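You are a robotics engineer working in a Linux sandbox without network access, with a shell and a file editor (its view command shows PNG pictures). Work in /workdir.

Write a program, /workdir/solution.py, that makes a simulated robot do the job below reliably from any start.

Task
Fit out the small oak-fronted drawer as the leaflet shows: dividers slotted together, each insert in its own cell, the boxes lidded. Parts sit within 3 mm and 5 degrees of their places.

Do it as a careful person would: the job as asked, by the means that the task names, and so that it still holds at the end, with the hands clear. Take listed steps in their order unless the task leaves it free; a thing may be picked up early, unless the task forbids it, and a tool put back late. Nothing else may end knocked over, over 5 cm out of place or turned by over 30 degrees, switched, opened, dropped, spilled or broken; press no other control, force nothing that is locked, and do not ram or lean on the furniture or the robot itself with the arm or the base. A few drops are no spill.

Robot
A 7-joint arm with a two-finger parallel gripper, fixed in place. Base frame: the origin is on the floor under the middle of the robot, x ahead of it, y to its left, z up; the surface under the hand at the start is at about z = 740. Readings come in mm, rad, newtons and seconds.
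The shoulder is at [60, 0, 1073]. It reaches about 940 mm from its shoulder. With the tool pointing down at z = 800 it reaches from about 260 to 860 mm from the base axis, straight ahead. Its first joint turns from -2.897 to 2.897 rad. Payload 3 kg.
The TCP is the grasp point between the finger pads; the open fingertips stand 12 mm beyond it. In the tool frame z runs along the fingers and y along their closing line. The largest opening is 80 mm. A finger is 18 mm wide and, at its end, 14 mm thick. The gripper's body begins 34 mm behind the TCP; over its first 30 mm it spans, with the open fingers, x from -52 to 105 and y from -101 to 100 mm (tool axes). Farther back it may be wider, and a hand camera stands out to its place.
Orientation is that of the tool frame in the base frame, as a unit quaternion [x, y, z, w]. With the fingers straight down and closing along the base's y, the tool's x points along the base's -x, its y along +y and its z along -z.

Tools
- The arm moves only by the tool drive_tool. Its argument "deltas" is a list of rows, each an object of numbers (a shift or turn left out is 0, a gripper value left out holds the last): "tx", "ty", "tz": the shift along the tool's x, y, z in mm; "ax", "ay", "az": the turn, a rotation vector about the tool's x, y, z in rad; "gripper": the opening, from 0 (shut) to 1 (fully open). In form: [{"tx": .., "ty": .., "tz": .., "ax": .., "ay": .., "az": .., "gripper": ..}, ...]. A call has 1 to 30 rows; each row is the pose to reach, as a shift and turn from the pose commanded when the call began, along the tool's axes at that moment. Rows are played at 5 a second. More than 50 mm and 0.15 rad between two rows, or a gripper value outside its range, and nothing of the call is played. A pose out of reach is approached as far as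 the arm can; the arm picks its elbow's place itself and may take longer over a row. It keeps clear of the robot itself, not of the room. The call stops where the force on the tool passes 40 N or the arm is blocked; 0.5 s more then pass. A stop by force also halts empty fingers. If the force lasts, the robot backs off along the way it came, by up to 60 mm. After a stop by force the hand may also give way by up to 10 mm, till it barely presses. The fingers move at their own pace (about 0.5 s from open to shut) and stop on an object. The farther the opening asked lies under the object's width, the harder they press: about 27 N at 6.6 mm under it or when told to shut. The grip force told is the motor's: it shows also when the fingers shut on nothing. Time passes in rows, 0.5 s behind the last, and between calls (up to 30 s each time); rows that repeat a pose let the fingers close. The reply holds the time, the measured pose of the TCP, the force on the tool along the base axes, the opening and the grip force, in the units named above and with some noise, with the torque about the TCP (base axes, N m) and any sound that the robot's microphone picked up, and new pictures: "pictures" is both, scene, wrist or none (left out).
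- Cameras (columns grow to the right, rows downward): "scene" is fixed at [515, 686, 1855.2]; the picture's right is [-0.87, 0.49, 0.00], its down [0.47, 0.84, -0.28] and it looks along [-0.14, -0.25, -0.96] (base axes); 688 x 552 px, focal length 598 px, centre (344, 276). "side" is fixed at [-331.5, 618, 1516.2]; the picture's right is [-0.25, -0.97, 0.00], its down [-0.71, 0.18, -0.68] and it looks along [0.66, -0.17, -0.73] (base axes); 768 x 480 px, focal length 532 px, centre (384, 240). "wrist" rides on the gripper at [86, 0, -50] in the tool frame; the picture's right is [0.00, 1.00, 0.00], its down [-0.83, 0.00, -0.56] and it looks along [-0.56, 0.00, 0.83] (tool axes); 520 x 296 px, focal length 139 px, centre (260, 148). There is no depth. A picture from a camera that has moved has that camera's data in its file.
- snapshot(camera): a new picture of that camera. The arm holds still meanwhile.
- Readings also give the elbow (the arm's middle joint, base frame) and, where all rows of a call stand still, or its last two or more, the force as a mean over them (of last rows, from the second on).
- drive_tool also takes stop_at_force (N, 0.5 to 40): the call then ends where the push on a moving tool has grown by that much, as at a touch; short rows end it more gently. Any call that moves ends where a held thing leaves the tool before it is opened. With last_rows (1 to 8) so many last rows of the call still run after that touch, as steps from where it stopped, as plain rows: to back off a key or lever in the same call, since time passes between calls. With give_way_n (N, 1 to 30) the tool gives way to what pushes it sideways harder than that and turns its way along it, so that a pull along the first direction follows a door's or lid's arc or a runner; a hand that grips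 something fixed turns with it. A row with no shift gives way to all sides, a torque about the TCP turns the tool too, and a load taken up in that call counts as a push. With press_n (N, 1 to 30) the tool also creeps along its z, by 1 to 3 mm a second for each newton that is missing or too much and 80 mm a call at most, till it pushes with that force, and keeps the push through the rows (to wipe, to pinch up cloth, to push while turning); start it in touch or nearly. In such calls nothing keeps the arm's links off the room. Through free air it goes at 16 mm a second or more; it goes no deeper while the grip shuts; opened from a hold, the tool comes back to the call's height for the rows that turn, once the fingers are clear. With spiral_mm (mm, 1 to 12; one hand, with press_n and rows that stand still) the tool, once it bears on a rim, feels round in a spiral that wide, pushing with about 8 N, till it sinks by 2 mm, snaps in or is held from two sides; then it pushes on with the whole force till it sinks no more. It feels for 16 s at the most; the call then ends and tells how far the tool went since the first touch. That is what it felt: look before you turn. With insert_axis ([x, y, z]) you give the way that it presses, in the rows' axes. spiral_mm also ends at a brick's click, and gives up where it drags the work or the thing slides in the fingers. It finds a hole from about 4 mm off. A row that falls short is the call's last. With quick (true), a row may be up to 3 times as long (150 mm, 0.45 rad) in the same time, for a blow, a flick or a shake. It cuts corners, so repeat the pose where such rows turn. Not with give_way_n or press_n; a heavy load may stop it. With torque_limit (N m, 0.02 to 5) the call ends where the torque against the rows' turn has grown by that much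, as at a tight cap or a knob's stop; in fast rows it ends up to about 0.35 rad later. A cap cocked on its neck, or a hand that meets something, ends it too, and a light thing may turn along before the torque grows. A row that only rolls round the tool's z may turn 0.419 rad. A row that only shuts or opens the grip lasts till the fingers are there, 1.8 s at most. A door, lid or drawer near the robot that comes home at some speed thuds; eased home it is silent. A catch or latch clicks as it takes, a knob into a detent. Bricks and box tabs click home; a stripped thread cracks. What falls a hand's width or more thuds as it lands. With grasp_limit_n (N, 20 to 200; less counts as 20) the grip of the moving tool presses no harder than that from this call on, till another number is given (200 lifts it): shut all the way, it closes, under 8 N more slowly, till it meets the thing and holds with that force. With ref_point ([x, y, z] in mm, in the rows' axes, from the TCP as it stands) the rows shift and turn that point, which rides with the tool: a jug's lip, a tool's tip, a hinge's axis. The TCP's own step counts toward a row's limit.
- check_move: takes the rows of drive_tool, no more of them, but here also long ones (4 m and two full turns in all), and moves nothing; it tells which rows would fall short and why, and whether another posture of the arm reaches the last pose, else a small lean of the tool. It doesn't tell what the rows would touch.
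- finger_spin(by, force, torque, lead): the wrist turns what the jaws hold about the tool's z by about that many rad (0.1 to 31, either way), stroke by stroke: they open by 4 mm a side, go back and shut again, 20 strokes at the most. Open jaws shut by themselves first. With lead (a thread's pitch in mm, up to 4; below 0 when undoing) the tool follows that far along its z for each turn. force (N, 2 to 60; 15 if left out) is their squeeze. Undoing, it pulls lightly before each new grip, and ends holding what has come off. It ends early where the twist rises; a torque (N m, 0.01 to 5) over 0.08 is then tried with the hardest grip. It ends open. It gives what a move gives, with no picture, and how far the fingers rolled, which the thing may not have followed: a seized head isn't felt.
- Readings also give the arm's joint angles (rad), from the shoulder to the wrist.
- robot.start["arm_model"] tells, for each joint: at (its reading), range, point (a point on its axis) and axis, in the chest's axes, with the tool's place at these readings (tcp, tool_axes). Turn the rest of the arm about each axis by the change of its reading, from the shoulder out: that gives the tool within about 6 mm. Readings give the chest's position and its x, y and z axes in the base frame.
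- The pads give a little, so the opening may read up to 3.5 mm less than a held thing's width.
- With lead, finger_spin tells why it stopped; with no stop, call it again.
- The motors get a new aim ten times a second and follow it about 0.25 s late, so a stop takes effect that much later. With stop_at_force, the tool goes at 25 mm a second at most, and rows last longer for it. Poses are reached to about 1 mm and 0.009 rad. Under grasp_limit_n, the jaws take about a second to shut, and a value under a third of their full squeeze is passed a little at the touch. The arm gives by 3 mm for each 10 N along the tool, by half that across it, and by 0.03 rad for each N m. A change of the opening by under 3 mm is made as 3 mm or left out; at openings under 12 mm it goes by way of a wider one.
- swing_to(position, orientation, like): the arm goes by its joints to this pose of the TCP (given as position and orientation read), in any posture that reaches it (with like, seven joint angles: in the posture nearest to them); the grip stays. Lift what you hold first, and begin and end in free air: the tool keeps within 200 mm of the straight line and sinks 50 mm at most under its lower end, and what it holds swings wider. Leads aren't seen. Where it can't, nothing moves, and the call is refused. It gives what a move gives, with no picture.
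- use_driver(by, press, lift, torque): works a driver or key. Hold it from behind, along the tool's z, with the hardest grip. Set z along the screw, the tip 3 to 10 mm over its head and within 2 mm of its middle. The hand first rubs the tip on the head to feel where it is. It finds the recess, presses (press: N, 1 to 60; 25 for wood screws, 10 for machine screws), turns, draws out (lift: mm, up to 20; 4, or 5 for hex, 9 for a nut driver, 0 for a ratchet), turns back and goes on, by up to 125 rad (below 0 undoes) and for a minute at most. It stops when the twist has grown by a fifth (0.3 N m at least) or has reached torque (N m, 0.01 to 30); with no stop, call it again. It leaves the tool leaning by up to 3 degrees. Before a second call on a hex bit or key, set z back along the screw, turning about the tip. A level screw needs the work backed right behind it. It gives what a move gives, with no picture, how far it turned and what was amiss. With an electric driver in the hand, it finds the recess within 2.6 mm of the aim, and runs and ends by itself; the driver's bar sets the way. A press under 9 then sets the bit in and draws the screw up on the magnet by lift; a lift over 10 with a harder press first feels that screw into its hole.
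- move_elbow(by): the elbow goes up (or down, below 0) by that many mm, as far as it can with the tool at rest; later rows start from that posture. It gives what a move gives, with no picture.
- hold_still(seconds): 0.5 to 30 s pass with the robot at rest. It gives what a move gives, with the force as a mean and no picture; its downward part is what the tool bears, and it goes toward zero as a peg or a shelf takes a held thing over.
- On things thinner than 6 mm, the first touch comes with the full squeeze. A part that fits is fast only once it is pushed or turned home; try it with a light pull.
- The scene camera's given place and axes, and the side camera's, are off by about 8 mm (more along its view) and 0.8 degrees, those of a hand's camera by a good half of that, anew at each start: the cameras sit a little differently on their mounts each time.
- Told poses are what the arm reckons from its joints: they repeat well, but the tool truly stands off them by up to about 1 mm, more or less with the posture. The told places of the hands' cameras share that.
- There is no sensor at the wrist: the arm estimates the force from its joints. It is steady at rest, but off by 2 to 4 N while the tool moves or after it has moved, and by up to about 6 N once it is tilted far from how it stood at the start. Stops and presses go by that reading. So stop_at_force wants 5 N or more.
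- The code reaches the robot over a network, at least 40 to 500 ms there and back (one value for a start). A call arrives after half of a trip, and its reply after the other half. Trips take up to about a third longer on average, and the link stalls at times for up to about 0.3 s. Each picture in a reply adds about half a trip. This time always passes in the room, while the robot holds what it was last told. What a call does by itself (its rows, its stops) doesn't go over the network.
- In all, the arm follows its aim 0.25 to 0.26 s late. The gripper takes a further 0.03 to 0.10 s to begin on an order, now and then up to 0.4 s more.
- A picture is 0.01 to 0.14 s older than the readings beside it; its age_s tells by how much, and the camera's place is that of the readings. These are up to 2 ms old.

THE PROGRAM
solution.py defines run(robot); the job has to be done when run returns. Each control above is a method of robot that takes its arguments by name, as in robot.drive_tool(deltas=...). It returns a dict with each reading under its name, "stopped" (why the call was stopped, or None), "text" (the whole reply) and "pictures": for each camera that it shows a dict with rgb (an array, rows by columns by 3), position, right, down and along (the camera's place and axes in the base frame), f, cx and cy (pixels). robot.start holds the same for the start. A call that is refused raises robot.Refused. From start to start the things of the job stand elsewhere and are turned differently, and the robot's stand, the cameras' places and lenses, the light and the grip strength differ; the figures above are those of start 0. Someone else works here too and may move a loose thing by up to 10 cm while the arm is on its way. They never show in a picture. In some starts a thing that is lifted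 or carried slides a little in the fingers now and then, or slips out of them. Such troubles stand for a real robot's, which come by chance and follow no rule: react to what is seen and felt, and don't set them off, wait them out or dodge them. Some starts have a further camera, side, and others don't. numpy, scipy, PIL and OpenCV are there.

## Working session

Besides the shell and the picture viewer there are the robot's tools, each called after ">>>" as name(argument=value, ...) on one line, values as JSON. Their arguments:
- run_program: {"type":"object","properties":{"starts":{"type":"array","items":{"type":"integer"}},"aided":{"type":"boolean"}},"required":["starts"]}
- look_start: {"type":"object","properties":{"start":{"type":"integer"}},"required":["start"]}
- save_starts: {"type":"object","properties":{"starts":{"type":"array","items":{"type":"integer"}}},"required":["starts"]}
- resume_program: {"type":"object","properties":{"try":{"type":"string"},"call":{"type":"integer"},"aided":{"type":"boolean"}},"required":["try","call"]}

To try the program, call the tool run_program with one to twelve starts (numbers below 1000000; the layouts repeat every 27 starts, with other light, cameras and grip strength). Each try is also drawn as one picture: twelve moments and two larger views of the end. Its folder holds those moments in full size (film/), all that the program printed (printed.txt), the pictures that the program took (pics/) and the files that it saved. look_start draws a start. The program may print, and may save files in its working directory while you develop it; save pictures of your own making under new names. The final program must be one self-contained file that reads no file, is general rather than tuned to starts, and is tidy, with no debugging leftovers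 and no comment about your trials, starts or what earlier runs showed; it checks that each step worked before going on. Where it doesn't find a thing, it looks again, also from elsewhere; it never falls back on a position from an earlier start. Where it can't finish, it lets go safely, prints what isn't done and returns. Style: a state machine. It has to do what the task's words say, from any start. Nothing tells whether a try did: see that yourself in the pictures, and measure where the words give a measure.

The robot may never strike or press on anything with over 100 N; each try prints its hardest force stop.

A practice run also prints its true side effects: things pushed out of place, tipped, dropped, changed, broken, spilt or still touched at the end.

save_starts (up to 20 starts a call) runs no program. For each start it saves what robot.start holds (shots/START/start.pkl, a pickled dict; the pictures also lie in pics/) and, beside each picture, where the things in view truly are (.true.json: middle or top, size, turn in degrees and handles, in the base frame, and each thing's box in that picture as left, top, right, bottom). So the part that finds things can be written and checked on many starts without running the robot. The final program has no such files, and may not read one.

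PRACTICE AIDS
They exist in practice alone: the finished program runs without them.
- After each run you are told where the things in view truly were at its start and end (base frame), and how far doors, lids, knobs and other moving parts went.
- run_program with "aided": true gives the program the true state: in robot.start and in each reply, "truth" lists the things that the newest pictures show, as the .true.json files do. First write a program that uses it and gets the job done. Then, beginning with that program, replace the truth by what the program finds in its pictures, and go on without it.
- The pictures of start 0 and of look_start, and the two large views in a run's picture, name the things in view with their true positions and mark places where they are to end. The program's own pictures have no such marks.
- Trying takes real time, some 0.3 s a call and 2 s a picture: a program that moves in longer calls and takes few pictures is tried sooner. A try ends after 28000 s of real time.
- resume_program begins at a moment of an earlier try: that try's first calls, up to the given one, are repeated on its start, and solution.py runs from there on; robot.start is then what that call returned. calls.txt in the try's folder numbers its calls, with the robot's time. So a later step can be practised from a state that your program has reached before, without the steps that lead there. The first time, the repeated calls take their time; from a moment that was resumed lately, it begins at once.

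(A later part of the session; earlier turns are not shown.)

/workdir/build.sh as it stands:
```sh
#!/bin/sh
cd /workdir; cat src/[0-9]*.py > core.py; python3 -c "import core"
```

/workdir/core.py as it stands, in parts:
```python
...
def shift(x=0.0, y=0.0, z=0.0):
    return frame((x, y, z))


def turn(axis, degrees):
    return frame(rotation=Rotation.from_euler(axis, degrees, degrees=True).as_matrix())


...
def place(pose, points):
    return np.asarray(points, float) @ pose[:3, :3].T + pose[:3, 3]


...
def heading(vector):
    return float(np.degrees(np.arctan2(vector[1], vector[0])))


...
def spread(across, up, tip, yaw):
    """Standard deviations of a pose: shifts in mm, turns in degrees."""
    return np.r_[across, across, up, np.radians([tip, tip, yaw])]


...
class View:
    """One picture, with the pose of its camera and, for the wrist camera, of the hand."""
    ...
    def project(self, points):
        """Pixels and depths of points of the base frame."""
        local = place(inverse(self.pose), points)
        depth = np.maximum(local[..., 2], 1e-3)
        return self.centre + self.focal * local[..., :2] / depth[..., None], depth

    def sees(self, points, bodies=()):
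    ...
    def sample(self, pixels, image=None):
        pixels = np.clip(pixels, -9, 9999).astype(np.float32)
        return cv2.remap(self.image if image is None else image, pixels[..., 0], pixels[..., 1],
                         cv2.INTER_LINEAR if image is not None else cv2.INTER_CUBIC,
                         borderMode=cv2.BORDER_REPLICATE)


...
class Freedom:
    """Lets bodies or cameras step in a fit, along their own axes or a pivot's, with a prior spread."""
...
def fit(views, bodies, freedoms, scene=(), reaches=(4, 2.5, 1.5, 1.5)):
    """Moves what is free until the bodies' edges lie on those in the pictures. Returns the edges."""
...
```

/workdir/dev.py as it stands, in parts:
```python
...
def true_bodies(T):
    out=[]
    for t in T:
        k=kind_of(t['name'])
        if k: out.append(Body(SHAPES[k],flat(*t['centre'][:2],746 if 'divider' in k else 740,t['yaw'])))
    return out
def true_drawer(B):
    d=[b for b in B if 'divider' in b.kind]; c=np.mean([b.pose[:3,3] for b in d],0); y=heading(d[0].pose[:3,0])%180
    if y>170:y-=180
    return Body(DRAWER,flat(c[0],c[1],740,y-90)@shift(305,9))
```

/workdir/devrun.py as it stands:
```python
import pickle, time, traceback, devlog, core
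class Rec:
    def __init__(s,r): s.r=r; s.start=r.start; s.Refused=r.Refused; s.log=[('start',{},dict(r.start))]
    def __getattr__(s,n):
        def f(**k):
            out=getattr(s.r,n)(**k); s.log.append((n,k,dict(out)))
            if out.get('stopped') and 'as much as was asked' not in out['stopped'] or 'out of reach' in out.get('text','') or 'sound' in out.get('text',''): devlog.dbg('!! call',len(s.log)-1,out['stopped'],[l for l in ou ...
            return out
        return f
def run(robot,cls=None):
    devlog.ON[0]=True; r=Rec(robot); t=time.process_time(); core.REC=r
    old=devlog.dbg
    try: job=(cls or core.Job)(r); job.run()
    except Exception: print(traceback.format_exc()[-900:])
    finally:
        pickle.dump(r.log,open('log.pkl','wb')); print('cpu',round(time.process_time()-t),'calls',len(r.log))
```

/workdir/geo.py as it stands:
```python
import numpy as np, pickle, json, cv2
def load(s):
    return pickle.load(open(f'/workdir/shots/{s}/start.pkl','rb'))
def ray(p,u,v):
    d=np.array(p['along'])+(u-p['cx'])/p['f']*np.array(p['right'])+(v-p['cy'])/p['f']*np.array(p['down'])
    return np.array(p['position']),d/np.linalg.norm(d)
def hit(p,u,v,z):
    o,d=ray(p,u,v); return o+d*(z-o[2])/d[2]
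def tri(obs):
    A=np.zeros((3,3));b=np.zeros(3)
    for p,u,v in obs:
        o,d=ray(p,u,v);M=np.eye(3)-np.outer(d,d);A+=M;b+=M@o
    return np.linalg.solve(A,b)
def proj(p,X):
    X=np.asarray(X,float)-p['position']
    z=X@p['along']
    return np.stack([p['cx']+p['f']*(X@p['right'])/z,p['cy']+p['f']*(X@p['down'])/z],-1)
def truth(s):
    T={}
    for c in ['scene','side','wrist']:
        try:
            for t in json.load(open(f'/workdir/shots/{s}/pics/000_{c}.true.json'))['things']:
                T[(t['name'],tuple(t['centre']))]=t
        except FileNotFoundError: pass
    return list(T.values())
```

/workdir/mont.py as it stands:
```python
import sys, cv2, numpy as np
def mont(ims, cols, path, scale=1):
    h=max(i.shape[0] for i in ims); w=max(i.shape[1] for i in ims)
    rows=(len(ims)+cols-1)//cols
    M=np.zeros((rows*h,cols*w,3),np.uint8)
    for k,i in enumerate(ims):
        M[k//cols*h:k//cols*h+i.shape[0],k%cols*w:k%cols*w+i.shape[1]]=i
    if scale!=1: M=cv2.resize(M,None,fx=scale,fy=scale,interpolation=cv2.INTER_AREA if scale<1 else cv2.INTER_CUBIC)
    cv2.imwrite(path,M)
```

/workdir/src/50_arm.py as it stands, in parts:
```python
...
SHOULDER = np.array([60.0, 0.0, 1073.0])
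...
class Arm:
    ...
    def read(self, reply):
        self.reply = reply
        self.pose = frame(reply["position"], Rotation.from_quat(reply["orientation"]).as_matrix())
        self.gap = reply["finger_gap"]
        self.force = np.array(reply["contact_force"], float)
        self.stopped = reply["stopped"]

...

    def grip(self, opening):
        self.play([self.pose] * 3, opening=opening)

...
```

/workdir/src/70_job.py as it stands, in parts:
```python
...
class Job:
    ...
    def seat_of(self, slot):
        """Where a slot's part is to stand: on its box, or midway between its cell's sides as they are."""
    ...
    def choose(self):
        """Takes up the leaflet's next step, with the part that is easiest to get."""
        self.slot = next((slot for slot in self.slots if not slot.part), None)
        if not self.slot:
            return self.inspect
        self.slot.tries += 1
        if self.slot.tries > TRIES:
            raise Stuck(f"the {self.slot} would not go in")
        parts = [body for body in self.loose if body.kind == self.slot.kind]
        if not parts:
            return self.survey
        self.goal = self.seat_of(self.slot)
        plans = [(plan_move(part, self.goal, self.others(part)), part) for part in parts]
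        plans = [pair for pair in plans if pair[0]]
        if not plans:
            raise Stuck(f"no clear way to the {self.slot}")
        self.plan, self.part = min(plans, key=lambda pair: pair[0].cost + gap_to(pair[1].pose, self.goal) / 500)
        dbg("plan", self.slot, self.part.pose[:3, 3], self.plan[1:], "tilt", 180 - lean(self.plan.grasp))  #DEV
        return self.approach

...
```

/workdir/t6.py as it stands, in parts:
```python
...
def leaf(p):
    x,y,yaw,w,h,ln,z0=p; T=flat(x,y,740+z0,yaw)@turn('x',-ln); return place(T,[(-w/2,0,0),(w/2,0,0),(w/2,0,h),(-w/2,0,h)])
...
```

```bash
cd /workdir && grep -v "pic \|^route\|^approach" runs/014_start1/dbg.txt | cut -c1-170 | sed -n '125,400p' | grep -v "^STATE \(app\|gra\|car\|ali\|ins\|rel\)\|^sight\|^gap"
```

```text
align [-0.74 -0.02 -0.3   4.87  6.39 -0.54]
settle 1 0.29
insert -0.4 [0.8 0.8 4.7] 5.5
release 0.88 [-0.19 -0.11 -2.2  -0.34 -4.32  0.07]
STATE choose 361.6 call 126
plan box at (33, -66) [444.26 249.4  740.  ] (80, 90, 0.0, 0.9243357422791367) tilt 0.0
grasp 0.79 [-1.01  0.57  0.41  1.75  1.05 -1.32]
!! call 134 stopped in row 4: the held thing left the tool; the commanded pose is now the measured one [] [425.8, 260.6, 906.5] 0.0
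carry stopped stopped in row 4: the held thing left the tool; the commanded pose is now the measured one 0.0
STATE back_off 380.6 call 134
STATE survey 384.7 call 136
survey 5 [('box', 0.81, array([444., 251.])), ('box', 0.81, array([570., -40.])), ('box', 0.77, array([511., 322.])), ('lid', 0.83, array([437., 100.])), ('lid', 0.79, ar
STATE choose 402.7 call 141
plan box at (33, -66) [443.96 250.75 740.  ] (80, 90, 0.0, 0.9254055529389695) tilt 0.0
grasp 0.79 [-0.82 -0.15  0.3   1.13  2.69 -0.3 ]
in hand 0.65 [-0.12  0.14 -0.06  0.58  0.91 -1.29] 0.65 [-0.13  0.14 -0.06  0.64  1.27 -1.31]
align [ 0.33 -0.53 26.98 -0.07 -2.41  1.68]
in hand 0.68 [-0.08  0.06  0.07  0.21  0.28 -0.51] 0.64 [  0.47  -0.03  -0.52   0.27 -12.34  -1.71]
align [ 0.3   0.01 -0.08  0.41 -2.53  2.24]
settle 0 0.23
lower 1.7 [0.3 2.3 1.5] stopped in row 15: the force on the tool changed by as much 
insert -0.3 [0.3 2.3 1.5] 57.4
release 0.67 [  1.04  -0.36  -1.14   5.68 -24.71   0.5 ]
STATE choose 441.1 call 154
plan box at (99, 0) [511.36 321.39 740.  ] (80, 90, 0.0, 0.9935517648167186) tilt 0.0
grasp 0.55 [ 0.06 -0.05  0.08  1.44 -0.43 -2.38]
in hand 0.66 [ 0.08  0.28 -0.13 -0.06  0.76 -1.11] 0.67 [ 0.09  0.28 -0.14 -0.05  1.14 -1.04]
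align [-0.47  0.26 27.2  -2.73  4.4  -2.53]
in hand 0.65 [-0.04 -0.    0.03  0.1   0.26 -1.09] 0.65 [-0.05 -0.    0.03  0.12  0.37 -1.09]
align [-0.57  0.24  0.18 -2.64  1.13  7.85]
settle 4 0.51
lower 1.4 [1.1 0.9 2.3] stopped in row 15: the force on the tool changed by as much 
insert -0.6 [1.1 0.9 2.3] 57.4
release 0.64 [ 0.47 -0.53 -0.63 -3.63  4.21  1.91]
STATE choose 475.7 call 171
plan box at (-33, 0) [570.08 -40.   740.  ] (80, 180, 0.0, 0.5750647418570374) tilt 0.0
grasp 0.67 [-0.53  0.09  0.47  5.02  0.5  -3.91]
in hand 0.35 [ 0.51  0.46 -0.79  0.51  5.4  -2.87] 0.52 [ 0.02  0.63  0.16 -0.19 31.89 -1.09]
align [  0.19  -0.33  26.82  -1.15 -34.02   2.73]
in hand 0.51 [-0.9  -0.45  1.19  0.41  4.6  -2.86] 0.62 [-1.46 -0.43  1.69  0.27 13.83 -1.67]
align [  1.37   0.77  -1.56  -4.47 -10.14   3.94]
settle 5 0.48
lower 2.8 [-1.7  1.6  0.4] stopped in row 15: the force on the tool changed by as much 
insert 0.8 [-1.7  1.6  0.4] 57.4
release 0.49 [-0.75  0.08 -0.85 -0.36 13.77  0.97]
STATE choose 514.3 call 189
plan lid at (33, -66) [504.59 183.   740.  ] (38, 180, 0.0, 2.544173963753675) tilt 0.0
grasp 0.69 [-0.12 -0.25  0.83  0.08  0.36 -6.07]
in hand 0.58 [-0.1   0.26 -0.23 -0.08  0.11  5.63] 0.59 [-0.1   0.22 -0.23 -0.06  8.97  5.14]
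align [ 1.78  1.75 26.95  2.61 -4.55 -7.59]
in hand 0.55 [ 0.04  0.09  0.18 -0.06 -0.13 -1.5 ] 0.55 [ 0.05  0.11  0.16 -0.02 -6.11 -0.62]
align [-1.    0.5  -0.5  -6.21  0.67 -0.75]
settle 1 0.23
lower 0.3 [ 1.3 -0.5  2.4] stopped in row 5: the force on the tool changed by as much a
insert -1.7 [ 1.3 -0.5  2.4] 14.9
release 0.58 [-1.59 -0.32  0.5  -7.75 36.66 -2.16]
STATE choose 546.0 call 203
plan lid at (99, 0) [360.44 181.53 740.  ] (38, 90, 0.0, 2.67320434659631) tilt 0.0
grasp 0.32 [-1.14 -0.43 -0.28  3.4   4.58  3.25]
in hand 0.69 [-0.31 -0.24  0.18 -0.33 -0.22 -2.1 ] 0.63 [  0.46   0.2    0.49  -0.46 -20.45  -5.37]
align [ 0.32  0.05 26.04 -0.18  4.13 -3.18]
in hand 0.77 [ 0.09 -0.15  0.   -0.79  0.2   2.14] 0.6 [  1.19  -0.18  -0.18   0.16 -63.29 -11.82]
align [-0.74  0.07  1.08 -0.12 -0.7  -9.22]
settle 2 0.1
lower 1.0 [0.6 2.3 1.6] stopped in row 5: the force on the tool changed by as much a
insert -1.0 [0.6 2.3 1.6] 14.9
release 0.7 [-0.84 -0.67 -0.51 12.96 15.04  0.29]
STATE choose 575.4 call 218
plan lid at (-33, 0) [437.12 100.45 740.  ] (38, 180, 0.0, 2.481022772804018) tilt 0.0
grasp 0.71 [-0.78 -0.21 -0.02  0.17 -2.08 -8.01]
!! call 225 stopped in row 4: the held thing left the tool; the commanded pose is now the measured one [] [437.4, 100.4, 789.9] 0.0
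carry stopped stopped in row 4: the held thing left the tool; the commanded pose is now the measured one 0.0
STATE back_off 589.6 call 225
STATE survey 593.4 call 227
survey 5 [('lid', 0.86, array([435.,  99.])), ('block', 0.88, array([790., 235.])), ('block', 0.79, array([548.,  97.])), ('stand', 0.84, array([644.,  57.])), ('cup', 0.
STATE choose 612.7 call 232
plan lid at (-33, 0) [435.19  99.23 740.  ] (38, 180, 0.0, 2.5461097588596515) tilt 0.0
grasp 0.72 [-0.18  0.51  0.18  3.27 -3.1   0.24]
in hand 0.56 [-0.71  0.18 -0.18 -0.09 -0.02 -2.75] 0.56 [-1.11  0.12  0.15  0.15 15.82  0.21]
align [ 1.32 -0.2  26.15  3.33 -1.06  5.85]
in hand 0.51 [ 0.09 -0.11  0.24 -0.14 -0.1   8.22] 0.52 [-0.04 -0.14  0.26 -0.24 -0.93 10.1 ]
align [-0.44 -0.24 -0.12 -4.01 -2.55  4.09]
settle 3 0.41
insert -1.0 [-0.1  0.5  3.6] 14.9
release 0.74 [-0.04 -0.58 -1.36 -0.78 23.5   5.33]
STATE choose 651.7 call 248
plan stand at (-99, -66) [644.16  57.4  740.  ] (37, 180, 0.0, 0.2795883339922961) tilt 0.0
grasp 0.77 [-0.09  0.63  0.76  4.89 -0.6  -1.98]
in hand 0.82 [-0.14  0.55 -0.24 -0.36  0.64 -1.99] 0.83 [-0.48  0.53 -0.37 -0.55 10.02 -1.32]
align [-1.18 -1.52 27.61  4.37  1.46  0.22]
in hand 0.81 [ 0.12  0.11 -0.25  0.37  1.24  1.82] 0.82 [-0.23  0.08 -0.47  0.09 12.37  3.12]
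align [ 0.08  0.01 -0.46 -3.74  0.8   4.47]
settle 1 0.31
lower 1.1 [-0.2  2.5 -0.1] stopped in row 15: the force on the tool changed by as much 
insert -0.9 [-0.2  2.5 -0.1] 14.4
release 0.54 [ 0.05 -0.6   1.01 -2.5  -8.59 16.09]
STATE choose 686.2 call 262
plan block at (-33, 66) [789.87 234.52 740.  ] (36, 90, 0.0, 0.07679357959929789) tilt 0.0
grasp 0.71 [ 0.36  0.1   0.44  0.57 -1.85 -1.85]
in hand 0.79 [-0.07  0.22  0.01 -0.38 -1.1   1.45] 0.79 [ 0.09  0.21 -0.04 -0.49 -5.45  1.57]
align [ -2.3    1.6   25.61  -5.17   2.66 -15.68]
in hand 0.69 [ 0.08 -0.04 -0.06 -0.43 -0.27 -0.93] 0.69 [ 0.18 -0.05 -0.1  -0.68 -2.48 -0.98]
align [-0.09 -0.22  0.28  0.72 -0.48  7.95]
settle 1 0.38
insert -0.3 [0.6 2.1 2.2] 13.2
release 0.71 [ 0.08 -0.43  0.58  1.74 -3.32 -1.91]
STATE choose 720.5 call 276
plan block at (33, 66) [548.6   97.31 740.  ] (36, 180, 0.0, 0.44269115973830486) tilt 0.0
grasp 0.73 [-0.07 -0.84  0.16  0.78 -0.2  -0.68]
in hand 0.75 [ 0.04  0.19 -0.02 -0.41 -1.16 -0.64] 0.75 [ 0.25  0.19 -0.1  -0.51 -6.12 -0.7 ]
align [ -1.06   1.79  25.47  -2.32   1.94 -14.02]
in hand 0.74 [ 0.11 -0.04 -0.04 -0.32 -0.69  1.21] 0.74 [ 0.26 -0.04 -0.11 -0.44 -4.56  1.13]
align [ 0.02  0.51  0.06  5.47 -2.36  2.43]
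settle 0 0.26
lower 2.6 [-0.5  3.7  1.9] stopped in row 15: the force on the tool changed by as much 
insert 0.6 [-0.5  3.7  1.9] 13.2
release 0.81 [-1.37 -0.24  1.16 -6.25  0.97  3.22]
STATE choose 751.5 call 289
plan cup at (-99, 66) [654.91 369.02 740.  ] (80, 90, 0.0, 0.14960031479859423) tilt 0.0
grasp 0.72 [-0.34 -0.23 -0.29  1.25  2.53  0.11]
in hand 0.78 [ 0.57  0.02 -0.67  1.07 -3.97 -1.07] 0.8 [ 1.28  0.03 -1.    1.05 -1.3  -6.5 ]
align [-0.69  4.06 26.4  -3.02  1.08 -0.  ]
in hand 0.78 [ 0.22  0.06 -0.09  0.85  0.1   0.37] 0.79 [ 1.15  0.03 -0.5   0.69  7.09  3.42]
align [-0.33  0.05  0.03 -3.9   0.11 -0.01]
settle 2 0.33
lower 3.1 [-0.1  0.9  2.8] stopped in row 15: the force on the tool changed by as much 
lower 3.1 [-0.4  0.1  2.5] stopped in row 2: the force on the tool changed by as much a
insert 1.1 [-0.4  0.1  2.5] 58.1
release 0.13 [0.   0.37 0.21 8.58 6.24 0.03]
STATE choose 785.7 call 305
plan cup at (99, 66) [624.25 241.77 740.  ] (80, 60, 0.0, 0.16640567598813327) tilt 0.0
grasp 0.71 [ 1.37 -0.67 -0.78 -1.    4.15  0.72]
in hand 0.81 [ 0.12 -0.01 -0.09  0.77  0.2  -0.8 ] 0.81 [-0.35  0.03  0.12  0.7  -2.91 -5.94]
align [ 0.53  2.42 27.29 -4.17  2.44  0.02]
in hand 0.81 [ 0.03 -0.   -0.01  0.39  0.49 -0.44] 0.82 [-0.49  0.04  0.22  0.37 -2.93 -1.69]
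align [-0.27  0.44 -0.4   0.61 -5.89 -0.01]
settle 2 0.39
lower 3.9 [-0.8  0.8  0. ] stopped in row 15: the force on the tool changed by as much 
lower 3.9 [0.2 0.3 0.2] stopped in row 2: the force on the tool changed by as much a
insert 1.9 [0.2 0.3 0.2] 57.6
release 0.2 [ 0.68  1.39  0.33  0.38 -7.18  0.1 ]
STATE choose 819.6 call 321
STATE finish 819.6 call 321
```

```bash
cd /workdir && python3 - <<'E'
import pickle
L=pickle.load(open('runs/014_start1/log.pkl','rb'))
for i in (38,39,40): print(i,L[i][0],{k:v for k,v in L[i][1].items() if k!='deltas'},len(L[i][1].get('deltas',[])),'\n',L[i][2]['text'][:700],'\n')
import numpy as np
for i in range(0,len(L),12): print(i,np.round(L[i][2].get('joint_angles',L[i][2].get('joint angles',[0])),2),L[i][2].get('elbow'))
print(L[5][2].keys())
E
ls -la runs/014_start1 | head -5; stat -c '%y %n' runs/014_start1/ov001* runs/014_start1/log.pkl; du -sh runs/014_start1; df -h . | tail -1
```

```text
38 drive_tool {} 3 
 t: 117.1
position: [28.0, 659.3, 784.3]
orientation: [-0.383, 0.924, 0.001, 0.0]
contact_force: [-0.4, -0.1, 1.5]
mean force: [-0.33, 0.01, 1.51]
ft_torque: [-0.19, -0.02, 0.19]
finger_gap: 5.5
grip_force: 25.3
joint angles: [1.248, 0.805, 0.403, 1.733, -0.456, 0.698, 1.11]
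elbow: [118.1, 275.9, 1236.8]
joints allow a turn about the tool's z of: [1.571, -5.061]
chest position: [0.1, -0.0, 1073.2]
chest axes: [[1.0, 0.0, 0.0], [0.0, 1.0, 0.0], [0.0, 0.0, 1.0]] 

39 drive_tool {} 4 
 t: 118.7
position: [28.2, 658.9, 808.1]
orientation: [-0.383, 0.924, 0.0, 0.0]
contact_force: [-0.5, 0.4, -1.8]
ft_torque: [-0.13, -0.05, -0.09]
finger_gap: 0.0
grip_force: 17.5
joint angles: [1.234, 0.757, 0.422, 1.749, -0.436, 0.73, 1.098]
elbow: [118.0, 268.1, 1250.9]
joints allow a turn about the tool's z of: [1.571, -5.061]
chest position: [0.1, -0.0, 1073.2]
chest axes: [[1.0, 0.0, 0.0], [0.0, 1.0, 0.0], [0.0, 0.0, 1.0]]
stopped in row 4: the held thing left the tool; the commanded pose is now the measured one 

40 drive_tool {} 3 
 t: 120.6
position: [28.2, 659.0, 808.1]
orientation: [-0.383, 0.924, 0.001, 0.0]
contact_force: [-0.6, 0.3, -1.7]
mean force: [-0.58, 0.32, -1.77]
ft_torque: [-0.13, -0.05, -0.08]
finger_gap: 18.0
grip_force: 0.1
joint angles: [1.234, 0.757, 0.422, 1.749, -0.436, 0.73, 1.098]
elbow: [118.0, 268.1, 1250.9]
joints allow a turn about the tool's z of: [1.571, -5.061]
chest position: [0.1, -0.0, 1073.2]
chest axes: [[1.0, 0.0, 0.0], [0.0, 1.0, 0.0], [0.0, 0.0, 1.0]] 

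0 [ 0.   -0.6   0.    2.73  0.    1.01  0.  ] [-49.1, -0.1, 1381.0]
12 [ 0.96  0.53  0.49  2.12 -0.45  0.59  1.  ] [155.0, 206.0, 1308.1]
24 [ 0.31  0.22  0.71  2.54 -0.33  0.46 -1.04] [166.0, 91.1, 1368.0]
36 [ 1.25  0.8   0.4   1.73 -0.46  0.7   1.11] [118.1, 275.9, 1236.8]
48 [ 1.21  0.73  0.45  1.76 -0.44  0.76  1.1 ] [119.9, 260.9, 1259.1]
60 [ 0.28  0.4   0.72  2.32 -0.5   0.56 -0.97] [219.1, 102.0, 1339.8]
72 [ 1.34  0.89  0.38  1.57 -0.43  0.78  1.11] [97.9, 292.0, 1213.9]
84 [ 1.12  0.61  0.4   2.   -0.4   0.6   1.01] [137.0, 232.9, 1288.0]
96 [ 0.17  0.55  0.83  2.33 -0.8   0.57 -2.29] [258.9, 95.0, 1313.9]
108 [ 1.2   0.77  0.53  1.2  -0.3   1.7   0.17] [118.9, 268.0, 1250.9]
120 [ 0.18  0.46  0.99  2.29 -0.62  0.69 -2.3 ] [224.9, 99.9, 1337.3]
132 [ 0.2   0.35  0.31  2.51 -0.35  0.31  0.2 ] [234.0, 61.0, 1342.0]
144 [ 0.13  0.29  0.4   2.52 -0.3   0.37  0.17] [217.1, 53.0, 1355.0]
156 [-0.06  0.52  0.65  2.17 -0.56  0.61 -1.27] [276.1, 38.0, 1314.9]
168 [ 0.14  0.43  0.64  2.45 -0.66  0.42 -1.  ] [244.1, 75.9, 1331.9]
180 [ 0.19  0.36  0.9   2.39 -0.48  0.56 -0.89] [204.0, 93.0, 1351.0]
192 [-0.06  0.42  0.39  2.42 -0.45  0.36 -0.19] [259.7, 19.2, 1330.9]
204 [-0.21 -0.05  0.78  2.88  0.1   0.3  -1.26] [115.0, 47.9, 1390.8]
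216 [ 0.01  0.4   0.78  2.46 -0.64  0.47  0.01] [237.1, 58.9, 1341.0]
228 [ 0.19  0.62  1.04  1.74 -0.44  1.55  0.32] [260.1, 111.0, 1306.1]
240 [-0.01  0.54  1.11  2.34 -0.78  0.72 -0.67] [254.0, 71.9, 1326.0]
252 [-0.57  0.7   0.66  2.02 -0.7   0.66 -0.3 ] [300.9, -94.0, 1272.0]
264 [-2.37 -1.17  2.34  1.1   0.8   1.17 -1.11] [326.0, 176.1, 1144.9]
276 [-1.19 -0.48  2.3   2.16  0.55  0.73 -1.11] [46.1, 204.0, 1327.9]
288 [-1.32 -0.56  2.33  2.2   0.68  0.66 -1.32] [64.1, 223.1, 1310.9]
300 [-1.13 -0.53  2.32  2.07  0.56  0.78 -1.24] [26.8, 214.2, 1316.8]
312 [-1.89 -0.81  2.23  1.92  0.86  0.86 -1.19] [205.0, 229.0, 1254.9]
dict_keys(['stopped', 'text', 't', 'position', 'orientation', 'contact_force', 'mean force', 'ft_torque', 'finger_gap', 'grip_force', 'joint angles', 'elbow', "joints allow a turn about the tool's z of", 'chest position', 'chest axes', 'pictures'])
total 76820
drwxr-xr-x  4 agent agent     4096 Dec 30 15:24 .
drwxr-xr-x 20 agent agent     4096 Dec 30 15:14 ..
-rw-r--r--  1 agent agent     7228 Jan  1  1970 calls.txt
-rw-r--r--  1 agent agent    26058 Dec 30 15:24 dbg.txt
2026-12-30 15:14:53.812644195 +0000 runs/014_start1/ov001_grasp.jpg
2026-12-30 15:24:16.780667940 +0000 runs/014_start1/log.pkl
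111M	runs/014_start1
/dev/vda        252G  2.1G   80G   3% /
```

```bash
cd /workdir && stat -c '%y %n' runs/007_*/log.pkl && cat > t10.py <<'E'
from dev import *
import geo
ims=[]
for s in (0,1,2,4,7,9,13,17,21,26,30,35):
    S=geo.load(s); B=true_bodies(geo.truth(s)); D=true_drawer(B); Dp,Lp=pickle.load(open(f'shots/{s%27}/fixed.pkl','rb'))
    best=None
    for c in ('scene','side'):
        v=View(S['pictures'][c]); fit([v],B+[D],[Freedom([v],spread(10,10,1,1))],reaches=(10,8,6,4,3,2,1.5))
        board=Lp@shift(z=4)@turn('x',-30)
        g=np.stack(np.meshgrid(np.linspace(-215,215,430),[0],np.linspace(305,-5,310),indexing='ij'),-1)[:,0].transpose(1,0,2)
        px=v.project(place(board,g))[0]; a=cv2.contourArea(px[[0,0,-1,-1],[0,-1,-1,0]].astype(np.float32))*v.sees(place(board,g[::10,::10].reshape(-1,3))).mean()
        if best is None or a>best[0]: best=(a,v.sample(px,v.rgb)[...,::-1].copy())
    cv2.putText(best[1],str(s),(380,25),0,.8,(0,0,255),2); ims.append(best[1])
mont(ims,4,'v/leaf.png')
E
python3 t10.py
```

```text
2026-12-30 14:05:49.152469380 +0000 runs/007_start0/log.pkl
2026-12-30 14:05:30.604468598 +0000 runs/007_start1/log.pkl
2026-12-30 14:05:17.140468030 +0000 runs/007_start10/log.pkl
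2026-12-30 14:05:18.340468081 +0000 runs/007_start14/log.pkl
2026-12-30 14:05:15.788467973 +0000 runs/007_start3/log.pkl
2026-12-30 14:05:28.552468511 +0000 runs/007_start5/log.pkl
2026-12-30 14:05:30.004468573 +0000 runs/007_start8/log.pkl
```

View /workdir/v/leaf.png

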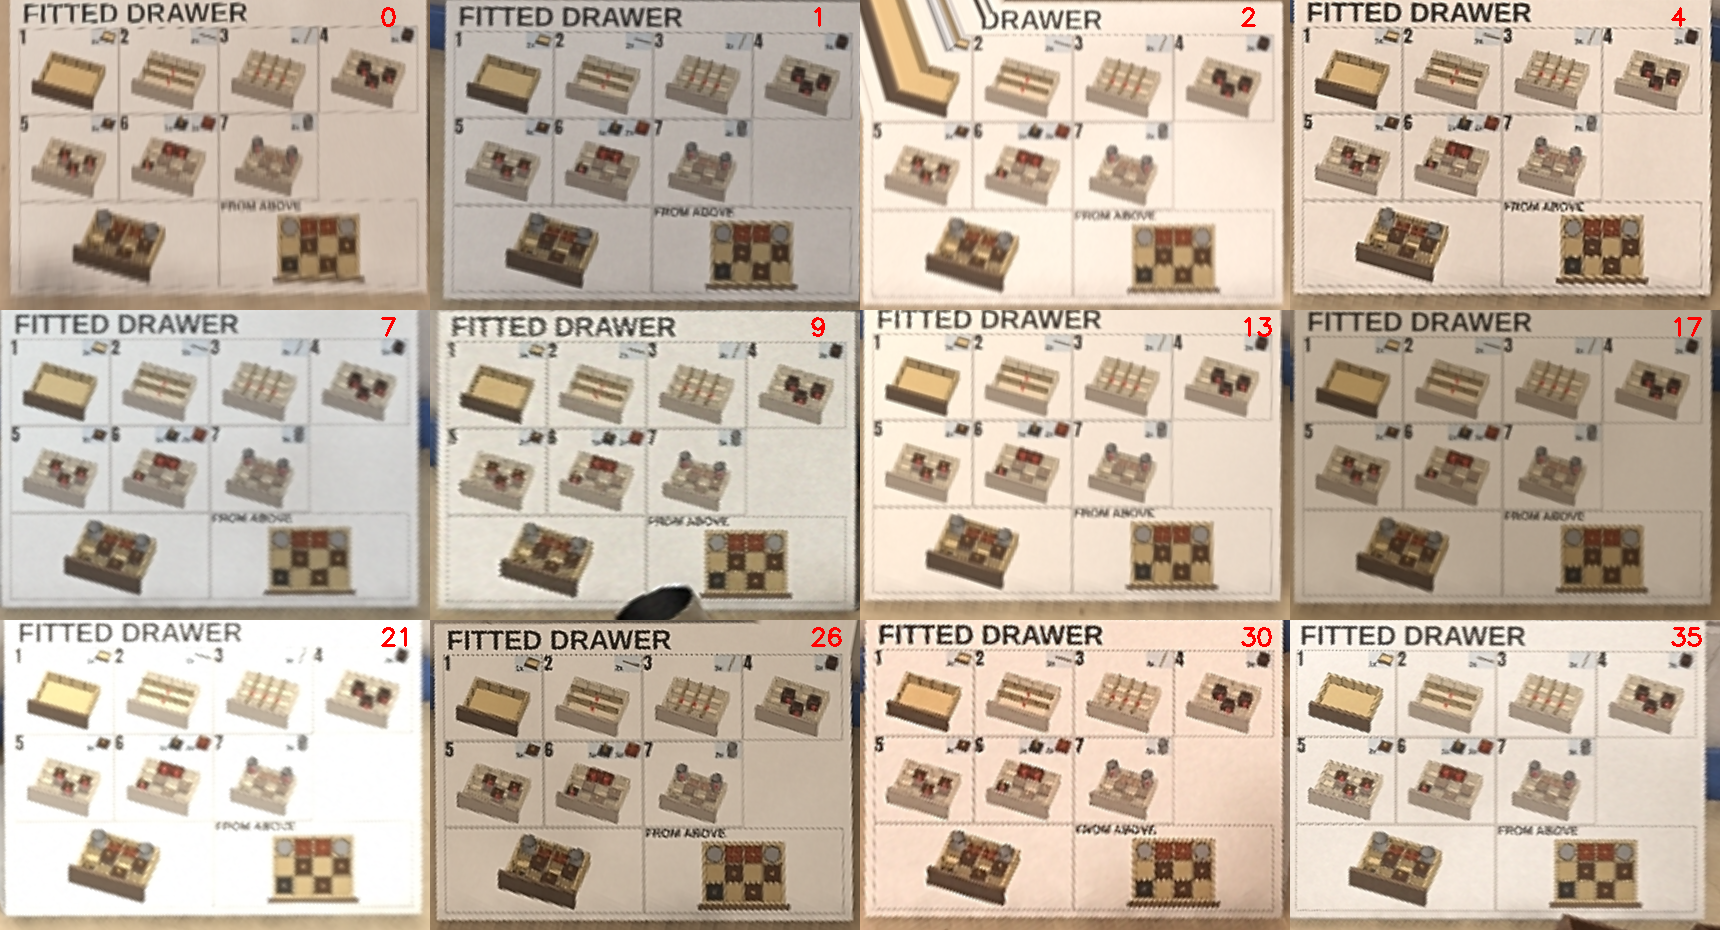

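```bash
cd /workdir && python3 - <<'E'
import re
p='src/50_arm.py'; s=open(p).read()
s=s.replace('''    def grip(self, opening):''','''    def raise_elbow(self):
        """Brings the elbow back over the line from the shoulder to the wrist, where it has drifted off."""
        hub = place(self.pose, (0, 0, -207)) - SHOULDER
        aside = place(turn("z", -heading(hub)), np.subtract(self.reply["elbow"], SHOULDER))[1]
        if abs(aside) > 90:
            self.read(self.robot.move_elbow(by=150))
            dbg("elbow", aside, place(turn("z", -heading(hub)), np.subtract(self.reply["elbow"], SHOULDER))[1], self.reply["joint angles"])  #DEV

    def grip(self, opening):''')
open(p,'w').write(s)
p='src/70_job.py'; s=open(p).read()
s=s.replace('''        self.goal = self.seat_of(self.slot)
        plans =''','''        self.arm.raise_elbow()
        self.goal = self.seat_of(self.slot)
        plans =''')
open(p,'w').write(s)
p='devrun.py'; s=open(p).read()
s=s.replace("    old=devlog.dbg\n","    core.print=lambda *a: (devlog.dbg('PRINT',*a), None if a[0].startswith('Placed') else print(*[str(x)[:90] for x in a]))\n")
open(p,'w').write(s)
E
./build.sh
```

```text
(no output)
```

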